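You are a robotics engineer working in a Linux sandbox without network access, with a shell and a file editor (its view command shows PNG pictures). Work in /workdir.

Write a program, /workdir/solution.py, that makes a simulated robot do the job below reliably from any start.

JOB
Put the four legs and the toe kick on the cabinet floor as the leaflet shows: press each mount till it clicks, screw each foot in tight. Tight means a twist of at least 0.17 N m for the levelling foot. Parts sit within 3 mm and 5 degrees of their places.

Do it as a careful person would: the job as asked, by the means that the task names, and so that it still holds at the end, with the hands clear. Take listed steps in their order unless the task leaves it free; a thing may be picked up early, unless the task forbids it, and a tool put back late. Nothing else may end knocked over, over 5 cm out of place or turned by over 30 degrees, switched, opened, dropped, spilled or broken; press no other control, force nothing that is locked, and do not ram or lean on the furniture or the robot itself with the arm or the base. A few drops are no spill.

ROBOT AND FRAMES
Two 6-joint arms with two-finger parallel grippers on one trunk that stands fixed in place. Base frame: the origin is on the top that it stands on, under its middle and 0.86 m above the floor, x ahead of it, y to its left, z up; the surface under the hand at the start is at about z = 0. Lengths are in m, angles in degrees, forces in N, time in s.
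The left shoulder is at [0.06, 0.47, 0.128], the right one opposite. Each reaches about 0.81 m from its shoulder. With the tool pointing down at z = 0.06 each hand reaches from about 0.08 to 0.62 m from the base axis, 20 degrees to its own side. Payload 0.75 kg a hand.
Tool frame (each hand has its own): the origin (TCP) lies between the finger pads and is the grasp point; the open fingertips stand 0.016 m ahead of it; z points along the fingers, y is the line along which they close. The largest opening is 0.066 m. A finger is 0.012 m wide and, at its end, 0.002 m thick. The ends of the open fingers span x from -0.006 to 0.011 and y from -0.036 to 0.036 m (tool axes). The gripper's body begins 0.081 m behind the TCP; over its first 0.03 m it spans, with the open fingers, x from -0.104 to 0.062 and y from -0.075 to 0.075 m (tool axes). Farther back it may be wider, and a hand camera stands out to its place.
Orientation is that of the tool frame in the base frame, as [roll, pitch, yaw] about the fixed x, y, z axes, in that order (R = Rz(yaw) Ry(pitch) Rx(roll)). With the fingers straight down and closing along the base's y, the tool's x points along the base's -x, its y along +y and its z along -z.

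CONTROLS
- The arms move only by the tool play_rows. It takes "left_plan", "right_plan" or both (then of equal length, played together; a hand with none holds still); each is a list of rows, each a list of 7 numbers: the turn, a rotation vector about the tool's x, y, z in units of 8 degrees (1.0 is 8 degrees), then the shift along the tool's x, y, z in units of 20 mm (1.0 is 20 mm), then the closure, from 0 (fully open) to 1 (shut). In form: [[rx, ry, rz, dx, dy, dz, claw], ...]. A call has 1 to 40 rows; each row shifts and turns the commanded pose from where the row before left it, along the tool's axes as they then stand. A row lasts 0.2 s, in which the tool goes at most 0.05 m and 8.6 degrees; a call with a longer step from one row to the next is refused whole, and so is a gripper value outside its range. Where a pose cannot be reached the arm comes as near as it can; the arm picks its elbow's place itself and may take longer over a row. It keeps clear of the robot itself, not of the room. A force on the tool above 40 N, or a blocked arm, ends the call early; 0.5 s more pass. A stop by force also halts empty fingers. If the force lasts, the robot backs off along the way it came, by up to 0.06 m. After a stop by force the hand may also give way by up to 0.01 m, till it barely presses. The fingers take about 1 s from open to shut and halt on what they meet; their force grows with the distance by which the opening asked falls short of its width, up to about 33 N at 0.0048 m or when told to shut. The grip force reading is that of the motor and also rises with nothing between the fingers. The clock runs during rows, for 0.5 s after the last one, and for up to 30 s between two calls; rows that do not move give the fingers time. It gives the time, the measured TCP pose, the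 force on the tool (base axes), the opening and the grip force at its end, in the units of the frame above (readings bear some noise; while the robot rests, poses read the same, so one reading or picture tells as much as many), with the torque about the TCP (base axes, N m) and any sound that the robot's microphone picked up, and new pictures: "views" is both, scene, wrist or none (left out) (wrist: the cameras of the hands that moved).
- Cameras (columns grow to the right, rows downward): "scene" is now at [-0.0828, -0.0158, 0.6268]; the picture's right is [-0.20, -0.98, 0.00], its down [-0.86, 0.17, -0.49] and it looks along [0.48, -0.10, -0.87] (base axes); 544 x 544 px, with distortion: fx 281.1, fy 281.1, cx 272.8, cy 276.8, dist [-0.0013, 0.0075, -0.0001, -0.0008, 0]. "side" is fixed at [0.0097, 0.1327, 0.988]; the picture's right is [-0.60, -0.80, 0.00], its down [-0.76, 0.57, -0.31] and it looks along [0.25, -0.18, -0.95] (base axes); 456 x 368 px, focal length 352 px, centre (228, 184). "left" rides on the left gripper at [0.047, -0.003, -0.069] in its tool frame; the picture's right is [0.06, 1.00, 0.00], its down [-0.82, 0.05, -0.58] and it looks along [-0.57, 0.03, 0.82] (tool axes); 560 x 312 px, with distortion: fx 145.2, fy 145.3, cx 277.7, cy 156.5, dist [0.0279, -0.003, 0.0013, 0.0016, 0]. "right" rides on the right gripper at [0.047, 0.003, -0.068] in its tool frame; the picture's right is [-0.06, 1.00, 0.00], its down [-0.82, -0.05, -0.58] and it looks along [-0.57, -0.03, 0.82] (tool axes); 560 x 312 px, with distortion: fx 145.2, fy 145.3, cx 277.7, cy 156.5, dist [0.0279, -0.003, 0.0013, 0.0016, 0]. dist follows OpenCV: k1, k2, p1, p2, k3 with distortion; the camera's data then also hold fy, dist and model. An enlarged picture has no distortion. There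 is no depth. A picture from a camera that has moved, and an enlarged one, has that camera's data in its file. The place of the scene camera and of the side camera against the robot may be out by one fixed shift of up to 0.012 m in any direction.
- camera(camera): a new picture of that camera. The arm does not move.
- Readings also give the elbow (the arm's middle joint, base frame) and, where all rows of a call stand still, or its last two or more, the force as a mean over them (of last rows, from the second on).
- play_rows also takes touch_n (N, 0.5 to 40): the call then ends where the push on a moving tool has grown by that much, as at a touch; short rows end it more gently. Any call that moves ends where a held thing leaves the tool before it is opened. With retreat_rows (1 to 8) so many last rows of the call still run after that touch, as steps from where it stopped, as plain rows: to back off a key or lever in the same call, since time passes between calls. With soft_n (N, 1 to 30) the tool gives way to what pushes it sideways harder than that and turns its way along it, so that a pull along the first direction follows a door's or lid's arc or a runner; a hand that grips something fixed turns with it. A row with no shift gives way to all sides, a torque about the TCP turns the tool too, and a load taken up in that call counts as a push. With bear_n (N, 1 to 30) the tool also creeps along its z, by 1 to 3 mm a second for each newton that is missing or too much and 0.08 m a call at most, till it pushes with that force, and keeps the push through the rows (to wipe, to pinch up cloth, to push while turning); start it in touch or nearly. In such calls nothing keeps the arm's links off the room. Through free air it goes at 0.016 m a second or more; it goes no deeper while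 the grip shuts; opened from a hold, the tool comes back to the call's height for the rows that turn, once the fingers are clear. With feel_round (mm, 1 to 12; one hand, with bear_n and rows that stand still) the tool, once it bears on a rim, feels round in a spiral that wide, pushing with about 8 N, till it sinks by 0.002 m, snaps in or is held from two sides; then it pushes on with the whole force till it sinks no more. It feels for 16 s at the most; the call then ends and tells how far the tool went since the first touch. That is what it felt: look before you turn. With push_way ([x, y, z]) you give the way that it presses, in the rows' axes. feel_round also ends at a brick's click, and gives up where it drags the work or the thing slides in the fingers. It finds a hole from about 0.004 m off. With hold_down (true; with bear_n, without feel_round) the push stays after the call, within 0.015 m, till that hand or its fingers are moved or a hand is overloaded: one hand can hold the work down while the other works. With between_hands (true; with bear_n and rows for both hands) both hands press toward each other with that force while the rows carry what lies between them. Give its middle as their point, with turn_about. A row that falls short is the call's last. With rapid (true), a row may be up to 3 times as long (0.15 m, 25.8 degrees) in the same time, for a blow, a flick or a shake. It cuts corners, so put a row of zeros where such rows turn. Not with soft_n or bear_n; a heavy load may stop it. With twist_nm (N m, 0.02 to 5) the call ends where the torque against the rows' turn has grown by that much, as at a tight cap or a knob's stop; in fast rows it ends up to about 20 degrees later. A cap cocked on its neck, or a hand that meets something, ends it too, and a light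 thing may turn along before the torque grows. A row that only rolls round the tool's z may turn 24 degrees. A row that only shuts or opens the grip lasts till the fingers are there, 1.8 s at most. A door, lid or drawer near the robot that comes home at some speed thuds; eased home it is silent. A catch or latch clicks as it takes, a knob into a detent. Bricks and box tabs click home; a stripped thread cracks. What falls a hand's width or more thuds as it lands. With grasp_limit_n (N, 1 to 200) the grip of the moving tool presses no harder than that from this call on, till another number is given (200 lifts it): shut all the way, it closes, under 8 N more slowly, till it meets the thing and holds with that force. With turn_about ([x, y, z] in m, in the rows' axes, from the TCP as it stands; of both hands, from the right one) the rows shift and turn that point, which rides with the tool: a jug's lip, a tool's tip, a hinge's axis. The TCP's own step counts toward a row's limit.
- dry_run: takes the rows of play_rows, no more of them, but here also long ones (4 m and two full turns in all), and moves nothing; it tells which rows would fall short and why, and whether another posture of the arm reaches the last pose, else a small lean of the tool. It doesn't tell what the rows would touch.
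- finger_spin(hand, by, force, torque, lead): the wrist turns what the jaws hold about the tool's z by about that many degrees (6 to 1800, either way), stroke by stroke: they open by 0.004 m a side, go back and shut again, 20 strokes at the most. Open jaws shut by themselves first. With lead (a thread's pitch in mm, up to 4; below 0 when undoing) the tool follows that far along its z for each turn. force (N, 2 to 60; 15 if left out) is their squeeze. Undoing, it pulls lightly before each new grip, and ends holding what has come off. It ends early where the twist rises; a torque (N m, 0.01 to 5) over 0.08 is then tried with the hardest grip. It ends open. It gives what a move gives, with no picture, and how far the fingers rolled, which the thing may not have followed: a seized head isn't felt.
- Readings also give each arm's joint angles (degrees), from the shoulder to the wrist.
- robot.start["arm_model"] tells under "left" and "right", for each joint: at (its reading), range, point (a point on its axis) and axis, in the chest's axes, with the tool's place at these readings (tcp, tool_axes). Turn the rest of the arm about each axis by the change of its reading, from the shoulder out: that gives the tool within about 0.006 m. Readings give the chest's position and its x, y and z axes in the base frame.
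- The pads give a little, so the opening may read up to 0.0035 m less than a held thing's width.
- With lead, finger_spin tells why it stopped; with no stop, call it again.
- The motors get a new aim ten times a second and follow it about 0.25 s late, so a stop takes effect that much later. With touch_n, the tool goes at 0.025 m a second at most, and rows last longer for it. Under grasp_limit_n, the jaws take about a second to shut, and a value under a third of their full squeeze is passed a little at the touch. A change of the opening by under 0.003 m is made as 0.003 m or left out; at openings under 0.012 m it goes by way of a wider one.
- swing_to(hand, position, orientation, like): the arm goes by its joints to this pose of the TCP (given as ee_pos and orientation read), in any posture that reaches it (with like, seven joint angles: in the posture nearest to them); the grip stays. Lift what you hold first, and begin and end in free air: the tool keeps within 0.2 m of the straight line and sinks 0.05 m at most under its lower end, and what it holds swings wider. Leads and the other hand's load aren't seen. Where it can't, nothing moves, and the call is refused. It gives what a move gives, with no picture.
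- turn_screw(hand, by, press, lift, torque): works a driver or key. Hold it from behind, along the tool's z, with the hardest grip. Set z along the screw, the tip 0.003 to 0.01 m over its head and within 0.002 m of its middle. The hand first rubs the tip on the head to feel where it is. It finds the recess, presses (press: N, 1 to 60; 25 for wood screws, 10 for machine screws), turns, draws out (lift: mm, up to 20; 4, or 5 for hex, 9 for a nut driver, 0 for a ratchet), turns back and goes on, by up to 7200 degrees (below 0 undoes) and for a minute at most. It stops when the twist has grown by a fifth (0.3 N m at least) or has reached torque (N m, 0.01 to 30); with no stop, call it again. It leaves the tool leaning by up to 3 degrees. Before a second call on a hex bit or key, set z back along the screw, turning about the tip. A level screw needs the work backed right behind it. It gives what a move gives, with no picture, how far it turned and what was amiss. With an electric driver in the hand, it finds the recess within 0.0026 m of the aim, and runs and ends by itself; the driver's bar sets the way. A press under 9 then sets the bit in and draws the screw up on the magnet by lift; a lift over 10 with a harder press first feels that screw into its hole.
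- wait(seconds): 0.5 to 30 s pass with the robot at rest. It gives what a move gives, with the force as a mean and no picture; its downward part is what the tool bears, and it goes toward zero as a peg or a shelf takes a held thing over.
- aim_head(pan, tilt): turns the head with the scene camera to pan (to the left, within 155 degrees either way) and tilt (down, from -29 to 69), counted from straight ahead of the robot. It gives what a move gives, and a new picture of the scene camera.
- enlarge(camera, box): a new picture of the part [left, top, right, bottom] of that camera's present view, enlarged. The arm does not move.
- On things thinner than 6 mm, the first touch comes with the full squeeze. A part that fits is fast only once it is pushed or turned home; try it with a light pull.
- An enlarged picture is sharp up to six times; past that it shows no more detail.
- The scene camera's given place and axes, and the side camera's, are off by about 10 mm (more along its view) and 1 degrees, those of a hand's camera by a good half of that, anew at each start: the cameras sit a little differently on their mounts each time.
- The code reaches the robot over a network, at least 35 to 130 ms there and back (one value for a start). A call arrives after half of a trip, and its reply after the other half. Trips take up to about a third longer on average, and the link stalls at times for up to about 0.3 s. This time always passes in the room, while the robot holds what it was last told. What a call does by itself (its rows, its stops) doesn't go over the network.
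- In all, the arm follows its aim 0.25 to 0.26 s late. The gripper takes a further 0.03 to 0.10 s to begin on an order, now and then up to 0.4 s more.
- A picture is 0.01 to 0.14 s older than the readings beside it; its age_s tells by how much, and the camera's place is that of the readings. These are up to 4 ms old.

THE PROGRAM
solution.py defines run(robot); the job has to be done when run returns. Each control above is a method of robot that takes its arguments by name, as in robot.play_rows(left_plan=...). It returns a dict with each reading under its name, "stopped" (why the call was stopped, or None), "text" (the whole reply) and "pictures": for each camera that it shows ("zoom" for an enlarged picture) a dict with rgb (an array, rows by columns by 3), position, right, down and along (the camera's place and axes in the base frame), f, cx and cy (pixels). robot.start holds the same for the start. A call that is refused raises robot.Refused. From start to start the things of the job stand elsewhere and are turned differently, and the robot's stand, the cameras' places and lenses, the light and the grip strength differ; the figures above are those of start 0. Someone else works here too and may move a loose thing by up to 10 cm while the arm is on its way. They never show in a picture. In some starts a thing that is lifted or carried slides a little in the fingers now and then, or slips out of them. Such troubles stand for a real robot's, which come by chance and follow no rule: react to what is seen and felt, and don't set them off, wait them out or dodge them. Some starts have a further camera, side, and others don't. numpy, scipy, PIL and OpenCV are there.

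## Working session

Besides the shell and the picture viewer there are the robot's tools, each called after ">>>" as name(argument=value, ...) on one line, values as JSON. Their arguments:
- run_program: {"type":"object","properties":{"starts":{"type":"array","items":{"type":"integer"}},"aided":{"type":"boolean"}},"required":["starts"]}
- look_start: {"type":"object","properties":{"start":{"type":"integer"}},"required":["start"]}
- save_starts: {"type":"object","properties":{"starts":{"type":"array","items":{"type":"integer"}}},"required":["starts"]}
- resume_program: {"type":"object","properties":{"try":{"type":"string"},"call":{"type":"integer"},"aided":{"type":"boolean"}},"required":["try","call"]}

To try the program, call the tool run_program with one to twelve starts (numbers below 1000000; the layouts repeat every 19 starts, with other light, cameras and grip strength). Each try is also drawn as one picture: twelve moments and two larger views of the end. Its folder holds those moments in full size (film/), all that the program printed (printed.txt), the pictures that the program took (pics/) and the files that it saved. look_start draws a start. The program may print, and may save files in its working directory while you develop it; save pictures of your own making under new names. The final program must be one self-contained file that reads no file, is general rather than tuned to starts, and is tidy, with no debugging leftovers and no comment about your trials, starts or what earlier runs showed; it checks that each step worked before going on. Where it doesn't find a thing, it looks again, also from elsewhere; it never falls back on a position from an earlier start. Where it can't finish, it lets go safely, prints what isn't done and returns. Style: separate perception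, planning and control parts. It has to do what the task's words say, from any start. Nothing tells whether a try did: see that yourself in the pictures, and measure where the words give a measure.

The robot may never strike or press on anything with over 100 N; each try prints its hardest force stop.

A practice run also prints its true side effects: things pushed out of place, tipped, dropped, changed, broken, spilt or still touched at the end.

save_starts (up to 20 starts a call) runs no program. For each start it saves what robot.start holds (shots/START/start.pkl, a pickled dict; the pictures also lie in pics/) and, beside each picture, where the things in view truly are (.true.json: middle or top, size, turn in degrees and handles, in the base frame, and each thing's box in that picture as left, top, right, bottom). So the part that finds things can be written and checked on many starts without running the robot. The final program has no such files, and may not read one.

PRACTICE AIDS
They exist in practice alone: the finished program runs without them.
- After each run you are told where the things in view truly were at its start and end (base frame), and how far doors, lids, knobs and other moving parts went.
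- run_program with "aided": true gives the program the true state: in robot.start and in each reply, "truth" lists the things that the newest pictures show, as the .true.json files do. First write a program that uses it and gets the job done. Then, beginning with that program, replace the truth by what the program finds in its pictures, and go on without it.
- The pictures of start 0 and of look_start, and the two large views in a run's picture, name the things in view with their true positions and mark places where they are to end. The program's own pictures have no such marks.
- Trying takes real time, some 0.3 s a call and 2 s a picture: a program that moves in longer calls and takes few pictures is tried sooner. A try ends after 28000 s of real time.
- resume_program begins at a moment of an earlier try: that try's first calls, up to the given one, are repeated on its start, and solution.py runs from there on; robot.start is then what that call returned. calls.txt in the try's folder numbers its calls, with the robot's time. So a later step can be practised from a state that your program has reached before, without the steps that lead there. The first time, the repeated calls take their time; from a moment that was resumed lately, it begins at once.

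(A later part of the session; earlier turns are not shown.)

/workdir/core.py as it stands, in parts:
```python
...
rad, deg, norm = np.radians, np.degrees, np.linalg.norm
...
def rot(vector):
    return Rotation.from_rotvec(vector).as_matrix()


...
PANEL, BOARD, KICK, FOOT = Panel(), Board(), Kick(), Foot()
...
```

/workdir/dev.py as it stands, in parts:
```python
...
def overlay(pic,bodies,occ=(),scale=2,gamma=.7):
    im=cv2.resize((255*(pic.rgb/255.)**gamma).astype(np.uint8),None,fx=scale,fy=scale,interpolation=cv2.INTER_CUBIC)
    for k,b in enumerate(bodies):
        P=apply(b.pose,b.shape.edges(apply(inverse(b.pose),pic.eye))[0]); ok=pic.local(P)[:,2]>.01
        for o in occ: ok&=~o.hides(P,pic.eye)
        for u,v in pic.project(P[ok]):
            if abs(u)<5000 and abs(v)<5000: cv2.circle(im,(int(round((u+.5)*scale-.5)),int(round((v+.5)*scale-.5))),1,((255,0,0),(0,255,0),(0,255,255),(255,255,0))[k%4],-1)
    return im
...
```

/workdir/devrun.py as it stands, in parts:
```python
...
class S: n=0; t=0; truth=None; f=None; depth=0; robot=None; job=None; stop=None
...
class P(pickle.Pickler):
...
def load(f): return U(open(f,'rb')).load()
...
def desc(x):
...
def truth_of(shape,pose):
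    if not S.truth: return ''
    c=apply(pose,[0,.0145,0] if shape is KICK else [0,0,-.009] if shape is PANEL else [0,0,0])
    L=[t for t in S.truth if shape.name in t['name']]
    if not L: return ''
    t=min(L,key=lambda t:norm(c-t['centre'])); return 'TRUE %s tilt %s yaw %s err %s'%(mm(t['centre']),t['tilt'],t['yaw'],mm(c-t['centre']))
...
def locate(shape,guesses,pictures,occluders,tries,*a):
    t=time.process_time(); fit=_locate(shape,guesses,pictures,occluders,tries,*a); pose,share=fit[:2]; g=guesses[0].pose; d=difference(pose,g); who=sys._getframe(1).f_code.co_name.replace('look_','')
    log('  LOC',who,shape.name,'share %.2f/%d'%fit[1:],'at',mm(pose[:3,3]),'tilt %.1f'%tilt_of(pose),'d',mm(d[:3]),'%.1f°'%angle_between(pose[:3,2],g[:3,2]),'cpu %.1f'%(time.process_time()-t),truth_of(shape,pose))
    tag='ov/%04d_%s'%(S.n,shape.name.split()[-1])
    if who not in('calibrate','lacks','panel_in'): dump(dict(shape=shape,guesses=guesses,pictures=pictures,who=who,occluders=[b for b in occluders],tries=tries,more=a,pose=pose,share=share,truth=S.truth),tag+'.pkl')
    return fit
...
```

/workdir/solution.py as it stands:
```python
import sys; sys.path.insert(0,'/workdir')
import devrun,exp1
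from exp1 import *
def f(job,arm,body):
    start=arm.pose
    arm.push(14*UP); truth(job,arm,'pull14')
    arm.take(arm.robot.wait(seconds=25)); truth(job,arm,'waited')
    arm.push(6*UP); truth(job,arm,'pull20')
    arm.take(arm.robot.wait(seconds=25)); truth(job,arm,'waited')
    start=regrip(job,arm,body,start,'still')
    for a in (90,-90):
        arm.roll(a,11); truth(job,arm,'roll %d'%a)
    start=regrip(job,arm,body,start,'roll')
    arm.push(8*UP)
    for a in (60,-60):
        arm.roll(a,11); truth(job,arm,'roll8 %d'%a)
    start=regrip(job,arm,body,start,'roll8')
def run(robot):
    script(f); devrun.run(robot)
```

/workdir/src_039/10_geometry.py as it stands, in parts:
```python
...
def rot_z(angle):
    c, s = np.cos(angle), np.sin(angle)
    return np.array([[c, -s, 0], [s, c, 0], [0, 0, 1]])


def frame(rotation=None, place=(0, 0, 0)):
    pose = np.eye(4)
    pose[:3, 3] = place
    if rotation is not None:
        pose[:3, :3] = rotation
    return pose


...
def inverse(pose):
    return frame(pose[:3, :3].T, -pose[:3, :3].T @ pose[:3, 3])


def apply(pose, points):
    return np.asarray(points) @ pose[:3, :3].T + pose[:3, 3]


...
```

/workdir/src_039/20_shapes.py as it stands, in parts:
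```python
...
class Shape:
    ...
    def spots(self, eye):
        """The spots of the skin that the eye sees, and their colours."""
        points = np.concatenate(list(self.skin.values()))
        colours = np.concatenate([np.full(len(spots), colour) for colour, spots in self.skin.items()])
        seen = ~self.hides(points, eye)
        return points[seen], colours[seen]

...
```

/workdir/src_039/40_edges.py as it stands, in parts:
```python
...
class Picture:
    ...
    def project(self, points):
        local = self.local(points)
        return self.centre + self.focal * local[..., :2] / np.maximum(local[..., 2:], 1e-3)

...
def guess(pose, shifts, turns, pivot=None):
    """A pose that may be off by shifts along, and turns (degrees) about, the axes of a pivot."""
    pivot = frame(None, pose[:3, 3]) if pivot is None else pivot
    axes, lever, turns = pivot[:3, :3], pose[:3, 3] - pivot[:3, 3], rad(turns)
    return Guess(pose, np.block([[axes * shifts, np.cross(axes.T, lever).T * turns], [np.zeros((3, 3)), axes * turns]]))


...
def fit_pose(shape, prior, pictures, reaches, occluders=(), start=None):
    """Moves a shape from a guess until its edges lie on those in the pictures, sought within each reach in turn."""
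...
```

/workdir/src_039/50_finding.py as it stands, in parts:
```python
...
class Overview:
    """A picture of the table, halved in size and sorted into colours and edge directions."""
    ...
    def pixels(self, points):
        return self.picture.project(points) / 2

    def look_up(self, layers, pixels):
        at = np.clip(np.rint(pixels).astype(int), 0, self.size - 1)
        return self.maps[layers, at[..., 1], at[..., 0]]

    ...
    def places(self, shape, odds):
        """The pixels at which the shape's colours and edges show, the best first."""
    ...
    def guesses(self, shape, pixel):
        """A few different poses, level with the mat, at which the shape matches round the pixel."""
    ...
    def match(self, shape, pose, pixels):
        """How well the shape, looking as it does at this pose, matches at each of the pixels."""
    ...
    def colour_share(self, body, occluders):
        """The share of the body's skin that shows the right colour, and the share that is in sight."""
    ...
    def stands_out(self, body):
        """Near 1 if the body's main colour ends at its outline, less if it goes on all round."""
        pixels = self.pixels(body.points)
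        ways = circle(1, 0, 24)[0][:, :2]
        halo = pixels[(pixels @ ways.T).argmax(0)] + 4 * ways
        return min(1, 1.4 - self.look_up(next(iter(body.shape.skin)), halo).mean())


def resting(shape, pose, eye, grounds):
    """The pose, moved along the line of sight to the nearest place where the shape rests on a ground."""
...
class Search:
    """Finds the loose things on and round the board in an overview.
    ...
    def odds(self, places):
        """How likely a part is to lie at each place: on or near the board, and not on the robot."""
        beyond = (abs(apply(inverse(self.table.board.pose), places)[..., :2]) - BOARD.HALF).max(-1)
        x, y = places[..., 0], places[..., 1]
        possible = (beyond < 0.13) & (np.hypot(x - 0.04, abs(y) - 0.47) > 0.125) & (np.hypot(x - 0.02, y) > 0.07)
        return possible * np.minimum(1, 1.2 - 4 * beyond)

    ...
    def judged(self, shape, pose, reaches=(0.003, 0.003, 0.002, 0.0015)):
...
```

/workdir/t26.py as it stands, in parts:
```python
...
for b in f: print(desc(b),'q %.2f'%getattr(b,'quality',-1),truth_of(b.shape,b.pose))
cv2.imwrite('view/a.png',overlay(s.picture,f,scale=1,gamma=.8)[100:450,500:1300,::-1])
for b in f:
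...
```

```bash
cd /workdir && export OMP_NUM_THREADS=1 && cat > t32.py <<'EOF'
import sys,time,devrun,dev
from devrun import *
D=load(sys.argv[1]); S.truth=D['truth']; t=D['table']
T=[x for x in S.truth if 'kick' in x['name']][0]; P=[x for x in S.truth if 'panel' in x['name']][0]
off=t.panel.place-[0,0,.009]-P['centre']
ov=Overview(D['picture']); s=Search(ov,t)
R=rot_z(rad(T['yaw']))@rot([rad(T['tilt']),0,0]); pose=frame(R,T['centre']+off-R@[0,.0145,0])
def show(pose,tag):
    f=fit_pose(KICK,guess(pose,[.02,.02,.006],17),[s.picture],(.003,.003,.002,.0015),s.known)
    b=s.judged(KICK,pose); print(tag,desc(b),'q %.2f'%b.quality,'share %.2f/%d'%f[1:],'col',np.round(ov.colour_share(b,s.known),2),'out %.2f'%ov.stands_out(b),'odds %.2f'%s.odds(b.place),'match',ov.match(KICK,b.pose,np.rint(ov.pixels(b.place))[None].astype(int)).round(2),truth_of(KICK,b.pose)); return b
b=show(pose,'true'); print('true pixel',ov.pixels(b.place))
sp,col=KICK.spots(apply(inverse(b.pose),s.picture.eye)); r=ov.look_up(col,ov.pixels(apply(b.pose,sp))); print({int(c):r[col==c].round(1).tolist() for c in set(col)})
t0=time.process_time(); q=ov.places(KICK,s.odds); print(len(q),[tuple(map(int,p)) for p in q[:14]],time.process_time()-t0)
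for p in q[:6]:
    for g in ov.guesses(KICK,p): show(resting(KICK,g,s.picture.eye,t.grounds),str(p))
im=overlay(s.picture,[b],scale=1,gamma=.8); u,v=s.picture.project(b.place).astype(int); cut=lambda im:im[max(0,v-90):v+70,u-200:u+200,::-1]
cv2.imwrite('view/a.png',cv2.resize(np.r_[cut(im),cut(overlay(s.picture,[],scale=1,gamma=.6))],None,fx=3,fy=3,interpolation=cv2.INTER_CUBIC))
EOF
python t32.py runs/039_start94/ov/0489_survey.pkl | cut -c1-210; ls runs/034_start25/ov/*survey.pkl | sed -n 4,5p
```

```text
true toe kick@[476.  92.  20.]/48° q 0.64 share 0.78/175 col [0.9 1. ] out 1.00 odds 1.00 match [0.9] TRUE [492.  71.  35.] tilt 48 yaw -87.0 err [-5.9 21.4 -3.7]
true pixel [370.2 101.6]
{0: [1.0, 1.0, 1.0, 1.0, 1.0, 1.0, 1.0, 1.0, 1.0], 4: [1.0, 0.8999999761581421, 1.0, 1.0, 1.0, 1.0], 6: [0.699999988079071, 1.0, 1.0, 1.0, 1.0, 1.0, 0.0, 1.0, 1.0, 0.5, 1.0, 1.0, 0.8999999761581421, 1.0, 1.0, 0
40 [(408, 46), (420, 46), (364, 48), (396, 48), (380, 44), (372, 54), (422, 54), (404, 54), (384, 52), (366, 62), (348, 50), (406, 64), (418, 38), (394, 68)] 10.21397249
[408  46] toe kick@[645.  13.  13.]/42° q 0.21 share 0.37/47 col [1. 1.] out 1.00 odds 0.79 match [0.6] TRUE [492.  71.  35.] tilt 48 yaw -87.0 err [141.9 -57.6 -12.6]
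[408  46] toe kick@[642.  15.  10.]/43° q 0.33 share 0.55/70 col [1. 1.] out 1.00 odds 0.80 match [0.7] TRUE [492.  71.  35.] tilt 48 yaw -87.0 err [139.9 -56.8 -14.7]
[408  46] toe kick@[631.  11.  15.]/47° q 0.25 share 0.42/53 col [1. 1.] out 1.00 odds 0.84 match [0.8] TRUE [492.  71.  35.] tilt 48 yaw -87.0 err [129.5 -59.4  -9.8]
[408  46] toe kick@[634.  19.  11.]/42° q 0.16 share 0.29/37 col [1. 1.] out 1.00 odds 0.83 match [0.7] TRUE [492.  71.  35.] tilt 48 yaw -87.0 err [131.2 -53.8 -14.2]
[420  46] toe kick@[605.  11.  23.]/44° q 0.23 share 0.35/44 col [1. 1.] out 1.00 odds 0.95 match [0.7] TRUE [492.  71.  35.] tilt 48 yaw -87.0 err [102.4 -58.7  -1.8]
[420  46] toe kick@[642.  15.  10.]/43° q 0.33 share 0.55/70 col [1. 1.] out 1.00 odds 0.80 match [0.7] TRUE [492.  71.  35.] tilt 48 yaw -87.0 err [139.5 -56.8 -14.5]
[420  46] toe kick@[630.  16.  17.]/45° q 0.29 share 0.48/60 col [1. 1.] out 1.00 odds 0.84 match [0.7] TRUE [492.  71.  35.] tilt 48 yaw -87.0 err [127.9 -54.1  -7.8]
[420  46] toe kick@[630.  18.  11.]/44° q 0.17 share 0.30/37 col [1. 1.] out 1.00 odds 0.84 match [0.7] TRUE [492.  71.  35.] tilt 48 yaw -87.0 err [127.7 -54.3 -14. ]
[364  48] toe kick@[630. 117.  10.]/42° q 0.46 share 0.69/88 col [1. 1.] out 1.00 odds 0.84 match [0.7] TRUE [492.  71.  35.] tilt 48 yaw -87.0 err [127.4  45.7 -15.2]
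[364  48] toe kick@[621. 126.  18.]/41° q 0.28 share 0.47/63 col [0.9 1. ] out 1.00 odds 0.88 match [0.7] TRUE [492.  71.  35.] tilt 48 yaw -87.0 err [118.   55.6  -6.9]
[364  48] toe kick@[618. 125.  12.]/48° q 0.22 share 0.38/48 col [0.9 1. ] out 1.00 odds 0.89 match [0.7] TRUE [492.  71.  35.] tilt 48 yaw -87.0 err [116.5  54.3 -11.7]
[364  48] toe kick@[608. 121.  18.]/47° q 0.24 share 0.38/48 col [1. 1.] out 1.00 odds 0.93 match [0.6] TRUE [492.  71.  35.] tilt 48 yaw -87.0 err [105.8  48.   -6.1]
[396  48] toe kick@[614.  61.  10.]/48° q 0.19 share 0.31/39 col [1. 1.] out 1.00 odds 0.91 match [0.6] TRUE [492.  71.  35.] tilt 48 yaw -87.0 err [112.2 -10.  -13.8]
[396  48] toe kick@[640.  42.  13.]/42° q 0.26 share 0.45/57 col [1. 1.] out 1.00 odds 0.81 match [0.6] TRUE [492.  71.  35.] tilt 48 yaw -87.0 err [137.  -30.3 -12.2]
[396  48] toe kick@[635.  64.  10.]/44° q 0.23 share 0.40/50 col [1. 1.] out 1.00 odds 0.82 match [0.6] TRUE [492.  71.  35.] tilt 48 yaw -87.0 err [132.7  -7.1 -14.6]
[396  48] toe kick@[620.  51.  19.]/43° q 0.23 share 0.38/48 col [1. 1.] out 1.00 odds 0.88 match [0.7] TRUE [492.  71.  35.] tilt 48 yaw -87.0 err [117.5 -20.   -5.9]
[380  44] toe kick@[620.  96.  14.]/40° q 0.18 share 0.32/32 col [1. 1.] out 1.00 odds 0.88 match [0.5] TRUE [492.  71.  35.] tilt 48 yaw -87.0 err [117.4  26.7 -11.5]
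[380  44] toe kick@[611.  89.  13.]/51° q 0.31 share 0.47/59 col [1. 1.] out 1.00 odds 0.92 match [0.7] TRUE [492.  71.  35.] tilt 48 yaw -87.0 err [110.1  16.4 -10.4]
[380  44] toe kick@[632.  86.   7.]/45° q 0.20 share 0.35/44 col [1. 1.] out 1.00 odds 0.84 match [0.6] TRUE [492.  71.  35.] tilt 48 yaw -87.0 err [129.9  14.  -17.6]
[380  44] toe kick@[632.  99.   9.]/45° q 0.24 share 0.40/51 col [1. 1.] out 1.00 odds 0.84 match [0.6] TRUE [492.  71.  35.] tilt 48 yaw -87.0 err [129.7  27.1 -15.2]
[372  54] toe kick@[621. 113.  11.]/43° q 0.38 share 0.57/72 col [1. 1.] out 1.00 odds 0.88 match [0.7] TRUE [492.  71.  35.] tilt 48 yaw -87.0 err [118.6  41.7 -14.3]
[372  54] toe kick@[605. 109.  16.]/43° q 0.48 share 0.64/87 col [1. 1.] out 1.00 odds 0.94 match [0.6] TRUE [492.  71.  35.] tilt 48 yaw -87.0 err [102.3  38.5  -9.5]
[372  54] toe kick@[628. 108.  13.]/43° q 0.24 share 0.42/53 col [0.9 1. ] out 1.00 odds 0.85 match [0.6] TRUE [492.  71.  35.] tilt 48 yaw -87.0 err [125.3  36.2 -12.2]
[372  54] toe kick@[603. 108.  24.]/47° q 0.25 share 0.38/48 col [1. 1.] out 1.00 odds 0.95 match [0.7] TRUE [492.  71.  35.] tilt 48 yaw -87.0 err [101.3  36.3  -0.5]
runs/034_start25/ov/0445_survey.pkl
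runs/034_start25/ov/0463_survey.pkl
```

View /workdir/view/a.png

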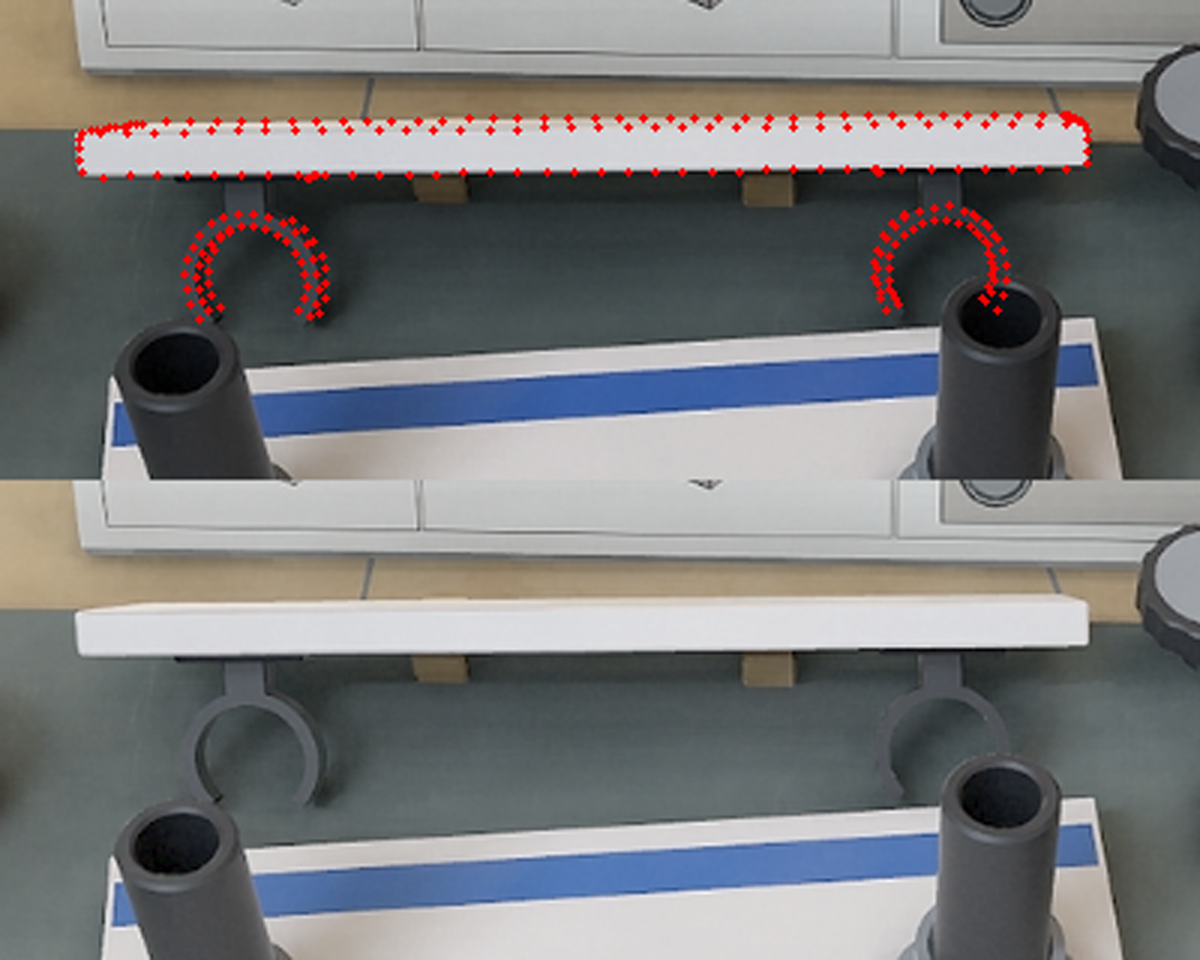

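```bash
cd /workdir && wc -l src/*
```

```text
   123 src/10_geometry.py
   323 src/20_shapes.py
    77 src/30_kinematics.py
   185 src/40_edges.py
   256 src/50_finding.py
   302 src/55_eyes.py
   392 src/60_planning.py
   230 src/70_arm.py
   442 src/80_job.py
  2330 total
```

```bash
cd /workdir && cat src/80_job.py
```

```text
# ----------------------------------------------------------------------------
# Control: the steps of the job
# ----------------------------------------------------------------------------

TIGHT, PITCH, STUCK = 0.22, 0.003, 11
# The hardest push while the fingers hold a part, and how deep it has to be in before they let go.
PRESSES = {MOUNT: (27, 0.003), TUBE: (27, 0.004), KICK: (10, 0.012), FOOT: (9, 0.006)}


class Job:
    """Fits the parts in the leaflet's order and checks each step."""

    def __init__(self, robot):
        self.failures = Trouble, robot.Refused
        self.arms = {side: Arm(robot, side) for side in SIDES}
        self.table = Table()
        self.eyes = Eyes(robot, self.table)
        self.planner = Planner(self.table, self.arms)
        self.calibrated = set()
        self.attempt = Move()
        self.fumbles = 0

    def run(self):
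        self.work()
        self.leave()
        for shape in FITTINGS:
            left = len(set(self.table.seats(shape)) - self.table.home)
            print(f'{shape.name}: ' + (f'{left} not fitted' if left else 'done'))

    def work(self):
        """Takes step after step. The table is looked over for each kind of part, after each trouble and at the end."""
        looked_for, most = [], 0
        for _ in range(120):
            shape, self.attempt = self.table.due(), Move()
            try:
                if looked_for != [shape]:
                    self.take_stock(shape)
                    looked_for = [shape]
                elif shape is None:
                    return
                else:
                    self.next_step(shape)
            except self.failures as trouble:
                print(f'Trouble: {trouble}.')
                looked_for, self.fumbles = [], self.fumbles + 1
                self.planner.failed.append(self.attempt)
                self.back_off()
            if len(self.table.home) > most:
                most, self.planner.failed = len(self.table.home), []
            if len(self.planner.failed) > 10:
                return

    def next_step(self, shape):
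        table = self.table
        free = [seat for seat in table.seats(shape) if seat not in table.placed]
        unfinished = [seat for seat in table.seats(shape) if seat in table.placed and seat not in table.home]
        track = self.planner.panel_track() if shape is MOUNT else []
        if track:
            free = [seat for seat in free if self.planner.margins(table.mouths(seat)).min() > 0]
        if table.held:
            side, held = next(iter(table.held.items()))
            self.deliver(self.arms[side], free if held.shape is shape and self.fumbles < 3 else [])
        elif unfinished:
            {TUBE: self.twist_home, FOOT: self.screw_in}.get(shape, self.press_home)(unfinished[0])
        elif track and table.home and (not free or len(table.home) > 1):
            blocking = [body for body in table.loose if body.shape is not KICK and clearance(body.points, track) < 0]
            if blocking:
                self.pick(blocking[:1], [])
            else:
                self.shift_panel()
        else:
            self.pick([body for body in table.loose if body.shape is shape], free)

    def take_stock(self, shape):
        """Looks the table over, and with the hand cameras too if a part that is needed next is missing."""
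        for arm in self.arms.values():
            self.park(arm)
        self.eyes.survey()
        for arm in self.arms.values():
            if arm.side not in self.calibrated:
                self.calibrate(arm)
        for arm in self.arms.values():
            for pose in self.planner.table_views(arm.side):
                counted = *self.table.loose, *self.table.held.values(), *self.table.placed
                if shape and sum(thing.shape is shape for thing in counted) < FITTINGS[shape].count:
                    self.go(arm, pose)
                    self.eyes.survey_from(arm)

    def calibrate(self, arm):
        """Finds how the arm and its camera truly stand, from looks at the panel."""
        looks = []
        for joints in list(self.planner.panel_views(arm.side)):
            self.take_posture(arm, joints)
            looks.append((arm.joints, self.eyes.panel_pictures(arm)))
        if not self.eyes.calibrate(arm, looks):
            raise Trouble(f'the {arm.side} arm could not be calibrated')
        self.calibrated.add(arm.side)

    def park(self, arm):
        joints = self.planner.parked(arm.side)
        if abs(joints - arm.joints).max() > rad(5):
            self.sweep(arm, joints)

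    def take_posture(self, arm, joints):
        for other in self.arms.values():
            if other is not arm:
                self.park(other)
        self.sweep(arm, joints)

    def sweep(self, arm, joints):
        arrived = joints is not None and arm.sweep(joints, self.planner.bump(arm.side, joints))
        self.check_hold(arm)
        if not arrived:
            raise Trouble(f'the {arm.side} arm did not get where it should')

    def go(self, arm, pose):
        self.take_posture(arm, arm.model.joints(pose))

    def withdraw(self, arm, way):
        """Moves the tool straight by the offset, or by as much of it as the arm can reach."""
        for share in (1, 0.75, 0.5, 0.3):
            pose = shifted(arm.pose, share * way)
            if arm.model.joints(pose) is not None:
                arm.line(pose)
                return

    def check_hold(self, arm):
        held = self.table.held.get(arm.side)
        if held and not arm.holds(held.shape):
            del self.table.held[arm.side]
            raise Trouble(f'the {held.shape.name} is not in the fingers')

    def close_in(self, arm, pose, way=0.035):
        """Brings the open hand to a pose along its fingers."""
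        if not arm.approach(pose, -way * pose[:3, 2], 3, arm.accuracy):
            raise Trouble('the hand met something on its way')

    def let_go(self, arm, opening):
        arm.relax()
        arm.grip(opening)
        self.table.held.pop(arm.side, None)
        self.withdraw(arm, -0.055 * arm.pose[:3, 2])

    def choose(self, bodies, seats):
        """Chooses one of the bodies and a grasp that suits the seats, and measures it from there."""
        if not bodies:
            raise Trouble('a part cannot be found')
        move, last = self.planner.pick(bodies, seats), Move()
        body = move.aim[0] if move.cost < np.inf else bodies[self.fumbles % len(bodies)]
        if body.shape is not KICK and (move.cost == np.inf or tilt_of(body.pose) > 13 or self.table.misses(body)):
            view = self.attempt = self.planner.end_view(body)
            if view.cost == np.inf:
                self.table.dismiss(body)
            self.go(self.arms[view.side], view.pose)
            self.eyes.inspect(self.arms[view.side], body)
            move = self.planner.pick([body], seats)
        for _ in range(5):
            if self.table.adopt(body):
                raise Trouble(f'the {body.shape.name} is in a seat already')
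            if move.cost == np.inf:
                break
            self.attempt = move
            if move.side == last.side and norm(difference(move.pose, last.pose) / np.repeat([0.025, 0.8], 3)) < 1:
                return move
            arm, last = self.arms[move.side], move
            arm.set_opening(move.opening)
            self.go(arm, self.planner.hover(arm.side, move.pose, move.opening))
            self.eyes.look_at_loose(arm, body)
            move = self.planner.pick([body], seats)
        raise Trouble(f'no grasp of the {body.shape.name} was found')

    def pick(self, bodies, seats):
        move = self.choose(bodies, seats)
        arm, (body, held) = self.arms[move.side], move.aim
        arm.set_opening(move.opening)
        self.go(arm, backed(move.pose, 0.035))
        before = body.place
        self.eyes.look_at_loose(arm, body)
        if norm(body.place - before) > 0.006:
            raise Trouble(f'the {body.shape.name} has moved')
        self.close_in(arm, shifted(move.pose, body.place - before))
        arm.grip(0)
        if not arm.holds(body.shape):
            arm.grip(move.opening)
            raise Trouble(f'the fingers missed the {body.shape.name}')
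        body.pose = arm.pose @ held.pose
        if not self.work_loose(arm, body):
            arm.relax()
            arm.grip(move.opening)
            raise Trouble(f'the {body.shape.name} sticks')
        self.table.loose.remove(body)
        self.table.held[arm.side], self.fumbles = held, 0
        self.withdraw(arm, 0.045 * UP)
        self.check_hold(arm)
        self.eyes.look_in_hand(arm)

    def work_loose(self, arm, body):
        """Lifts a gripped part a little, and twists it free if it sticks; tells whether it came.

        One that leans in its holder is set upright first."""
        start = arm.pose
        if 2 < tilt_of(body.pose) < 13:
            stem = apply(body.pose, -0.008 * UP)
            start = frame(aligning(body.axis, UP), stem + 0.002 * UP) @ shifted(start, -stem)
            arm.line(start)
        arm.line(raised(start, 0.015))
        if arm.push_force < -STUCK and body.shape is not KICK:
            arm.line(start)
            arm.follow([arm.joints] + self.planner.way_out(arm.side, start, body))
            return arm.push_force > -STUCK or arm.pose[2, 3] > start[2, 3] + 0.018
        return True

    def deliver(self, arm, seats):
        self.check_hold(arm)
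        move = self.attempt = self.planner.put(arm.side, seats)
        if move.cost == np.inf:
            raise Trouble(f'there is no way to put the {self.table.held[arm.side].shape.name} down')
        (self.set_down if move.aim is None else self.insert)(arm, move)

    def set_down(self, arm, move):
        held = self.table.held[arm.side]
        rest = move.pose @ held.pose
        self.go(arm, raised(move.pose, 0.045))
        self.eyes.look_in_hand(arm)
        pose = self.tool_pose(arm, rest)
        if not arm.approach(raised(pose, 0.004), 0.04 * UP, 3, 0.003):
            raise Trouble('the hand met something on its way')
        arm.press(pose, 5)
        self.table.loose.append(held.moved(arm.pose))
        self.let_go(arm, move.opening)

    def tool_pose(self, arm, target):
        """The tool's pose that brings the held part to the target, a round part with the least turn."""
        held = self.table.held[arm.side]
        now = arm.pose @ held.pose
        turn = target[:3, :3] if held.shape is KICK else aligning(now[:3, 2], target[:3, 2]) @ now[:3, :3]
        return frame(turn, target[:3, 3]) @ inverse(held.pose)

    def line_up(self, arm, seat, pose):
        """Measures the held part and its seat, and brings it just over the mouth; returns the tool's pose at home."""
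        table, travel = self.table, FITTINGS[seat.shape].travel
        self.go(arm, self.planner.lookout(arm.side, pose, seat))
        seen = [self.eyes.look_at_panel(arm, table.mouths(seat) if seat.shape is MOUNT else ())]
        seen += [self.eyes.look_at_placed(arm, below) for below in table.supports(seat)]
        if not (any(seen) if seat.shape is KICK or self.fumbles else seen[-1]):
            raise Trouble(f'the seat of the {seat.shape.name} cannot be made out')
        if not self.eyes.look_in_hand(arm):
            raise Trouble(f'the {seat.shape.name} cannot be made out in the hand')
        self.go(arm, raised(self.tool_pose(arm, table.target(seat)), travel + 0.016))
        self.eyes.look_in_hand(arm)
        pose = self.tool_pose(arm, table.target(seat))
        arm.approach(raised(pose, travel + 0.004), 0.012 * UP, 2, 0.0006)
        self.check_hold(arm)
        return pose

    def insert(self, arm, move):
        """Puts the held part into its seat and pushes it down."""
        table, seat, pose = self.table, move.aim, move.pose
        shape, travel, (force, depth) = seat.shape, FITTINGS[seat.shape].travel, PRESSES[seat.shape]
        if shape is TUBE:  # A hard push from a leaning tool would wedge it.
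            force = np.interp(180 - tilt_of(pose), [25, 40], [force, 12])
        for again in range(3):
            pose, target = self.line_up(arm, seat, pose), table.target(seat)
            arm.heard = ''
            if shape is KICK or again:
                arm.wriggle(raised(pose, travel - (0.006 if shape is KICK else 0.003)))
            arm.press(pose, force, lambda: 'snap' in arm.heard, target[:3, 3] if shape is TUBE else None)
            arm.relax()
            self.eyes.look_in_hand(arm)
            placed = arm.pose @ table.held[arm.side].pose
            if placed[2, 3] - target[2, 3] < travel - depth or not arm.holds(shape):
                break
            self.withdraw(arm, (travel + 0.015) * UP)
        else:
            raise Trouble(f'the {shape.name} would not go in')
        table.placed[seat] = inverse(table.panel.pose) @ placed
        self.let_go(arm, move.opening)
        self.check_seat(arm, seat)
        if table.standing_out(seat) < 0.0018 and shape is not FOOT and (shape is not MOUNT or 'snap' in arm.heard):
            table.home.add(seat)

    def check_seat(self, arm, seat):
        self.eyes.look_at_panel(arm)
        if not self.eyes.look_at_placed(arm, seat):
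            self.table.unseen[seat] += 1
            raise Trouble(f'the {seat.shape.name} is not in its seat')
        del self.table.unseen[seat]

    def check_home(self, arm, seat):
        self.check_seat(arm, seat)
        if self.table.standing_out(seat) > 0.0022:
            raise Trouble(f'the {seat.shape.name} does not go down')
        self.table.home.add(seat)

    def press_home(self, seat):
        """Presses a placed part down with the shut fingers."""
        top = grasp(seat.shape, 0)[:3, 3] * [1, 1, 0] + (seat.shape.half + FINGERTIP + 0.004) * UP
        move = self.attempt = self.planner.from_above(seat, frame(None, top), 0)
        if move.cost == np.inf:
            raise Trouble(f'no arm can press on the {seat.shape.name}')
        arm = self.arms[move.side]
        arm.set_opening(0.04)
        self.go(arm, self.planner.hover(arm.side, move.pose, 0.04))
        self.check_seat(arm, seat)
        place = apply(self.table.part(seat).pose, top)
        pose = frame(move.pose[:3, :3], place - 0.0025 * move.pose[:3, 0])
        arm.grip(0)
        self.go(arm, backed(pose, 0.02))
        self.close_in(arm, pose, 0.02)
        arm.heard = ''
        arm.press(raised(pose, -0.025 - self.table.standing_out(seat)), 15 if seat.shape is KICK else 30,
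                  lambda: 'snap' in arm.heard)
        arm.relax()
        self.withdraw(arm, 0.06 * UP)
        arm.grip(0.04)
        self.check_home(arm, seat)

    def grip_placed(self, seat, move):
        """Measures a placed round part and grips it from above; returns the arm."""
        arm, self.attempt = self.arms[move.side], move
        arm.set_opening(move.opening)
        self.go(arm, self.planner.hover(arm.side, move.pose, move.opening))
        self.check_seat(arm, seat)
        pose = frame(move.pose[:3, :3], apply(self.table.part(seat).pose, grasp(seat.shape, 0)[:3, 3]))
        self.go(arm, backed(pose, 0.035))
        self.close_in(arm, pose)
        arm.grip(0)
        if not arm.holds(seat.shape):
            arm.grip(move.opening)
            raise Trouble(f'the fingers missed the {seat.shape.name}')
        return arm

    def twist_home(self, seat):
        """Grips a tube that has stuck on its way down, sets it upright and twists it home."""
        move = self.planner.from_above(seat, grasp(TUBE, 0), FITTINGS[TUBE].width)
        if move.cost == np.inf:
            raise Trouble('no arm can reach the tube in its mount')
        arm, target = self.grip_placed(seat, move), self.table.target(seat)
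        pose = frame(move.pose[:3, :3], target[:3, 3] + grasp(TUBE, 0)[:3, 3])
        arm.settle(raised(pose, arm.pose[2, 3] - pose[2, 3]), UP, 0.0006)
        arm.press(pose, PRESSES[TUBE][0], pivot=target[:3, 3])
        self.let_go(arm, move.opening)
        self.check_home(arm, seat)

    def screw_in(self, seat):
        """Turns a foot, stroke by stroke, until it is down and has twice withstood the twist.

        A push down, and at the end a little sideways, keeps the tube from turning along."""
        table = self.table
        side, first, stroke = self.planner.stroke(seat)
        arm = self.arms[side]
        arm.set_opening(FULL_GAP)
        self.go(arm, self.planner.hover(side, self.planner.on_foot(side, seat, first), FULL_GAP))
        self.check_seat(arm, seat)
        if table.lean(seat) > 2.5:
            self.straighten(arm, seat, first)
        self.reach_foot(arm, seat, first)
        sideways = self.planner.firm_way(side, seat)
        stops, stalls = 0, 0
        while stops < 2:
            height = table.standing_out(seat)
            last = height < 0.0032 or stalls > 0
            turn = min(stroke, 45 if stops else max(0, height) / PITCH * 360 + 100)
            arm.grip(0)
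            if not arm.holds(FOOT) or stalls > 8:
                arm.grip(FULL_GAP)
                raise Trouble('the foot does not get tight')
            arm.push(last * min(5 + 1.3 * stalls, 9) * sideways - (22 if last else 16) * UP)
            stopped = not arm.roll(turn, 11 if last else 20, twist_nm=TIGHT)
            arm.relax()
            arm.grip(FULL_GAP)
            arm.roll(deg(first - arm.joints[5]))
            if not self.eyes.look_at_placed(arm, seat):
                raise Trouble('the foot is not in its seat')
            stops = stops + 1 if stopped and table.standing_out(seat) < 0.0015 else 0
            stalls += not stops and height - table.standing_out(seat) < 0.5 * PITCH * turn / 360
            if stops < 2:
                arm.settle(self.planner.on_foot(side, seat, first), UP, 0.001, 3)
        self.withdraw(arm, 0.05 * UP)
        self.check_seat(arm, seat)
        for _ in range(2):
            if table.lean(seat) > 1.4:
                self.straighten(arm, seat, first)
        if table.lean(seat) > 2:
            raise Trouble('the leg leans')
        table.home.add(seat)

    def reach_foot(self, arm, seat, roll):
        pose = self.planner.on_foot(arm.side, seat, roll)
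        self.go(arm, backed(pose, 0.025))
        self.close_in(arm, pose, 0.025)

    def straighten(self, arm, seat, roll):
        """Takes a leaning leg by its foot, sets it upright and presses it down with a little turn."""
        self.reach_foot(arm, seat, roll)
        arm.grip(0)
        arm.settle(shifted(arm.pose, 0.07 * (UP - self.table.part(seat).axis)), UP, 0.0007)
        arm.push(-22 * UP)
        arm.roll(30, 11, twist_nm=TIGHT)
        self.let_go(arm, FULL_GAP)
        self.check_seat(arm, seat)

    def shift_panel(self):
        """Drags the panel by a mount that is home."""
        shift = self.planner.panel_shift()
        moves = [self.planner.from_above(seat, grasp(MOUNT, 0), FITTINGS[MOUNT].width)._replace(aim=seat)
                 for seat in self.table.home]
        move = cheapest(move._replace(cost=move.cost + self.planner.strain(move.side, shifted(move.pose, shift)))
                        for move in moves if move.side)
        if move.cost == np.inf:
            raise Trouble('no arm can shift the cabinet floor')
        arm = self.grip_placed(move.aim, move)
        pose = arm.pose
        for share in (0.25, 0.5, 0.75, 1, 1):
            if not arm.line(shifted(pose, share * shift), 0.005):
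                break
        self.table.panel.pose = shifted(self.table.panel.pose, (arm.pose[:3, 3] - pose[:3, 3]) * [1, 1, 0])
        self.let_go(arm, move.opening)
        self.take_stock(MOUNT)

    def back_off(self):
        """Gets the hands clear after a trouble."""
        for arm in self.arms.values():
            with suppress(Trouble):
                self.check_hold(arm)
            if arm.pose[2, 3] < 0.2:
                arm.relax()
                self.withdraw(arm, 0.05 * (UP if arm.side in self.table.held else -arm.pose[:3, 2]))

    def leave(self):
        """Sets down what the hands still hold and takes them clear."""
        for arm in self.arms.values():
            try:
                if arm.side in self.table.held:
                    self.deliver(arm, [])
                self.park(arm)
            except self.failures as trouble:
                print(f'The {arm.side} hand is not clear: {trouble}.')


def run(robot):
    Job(robot).run()
```

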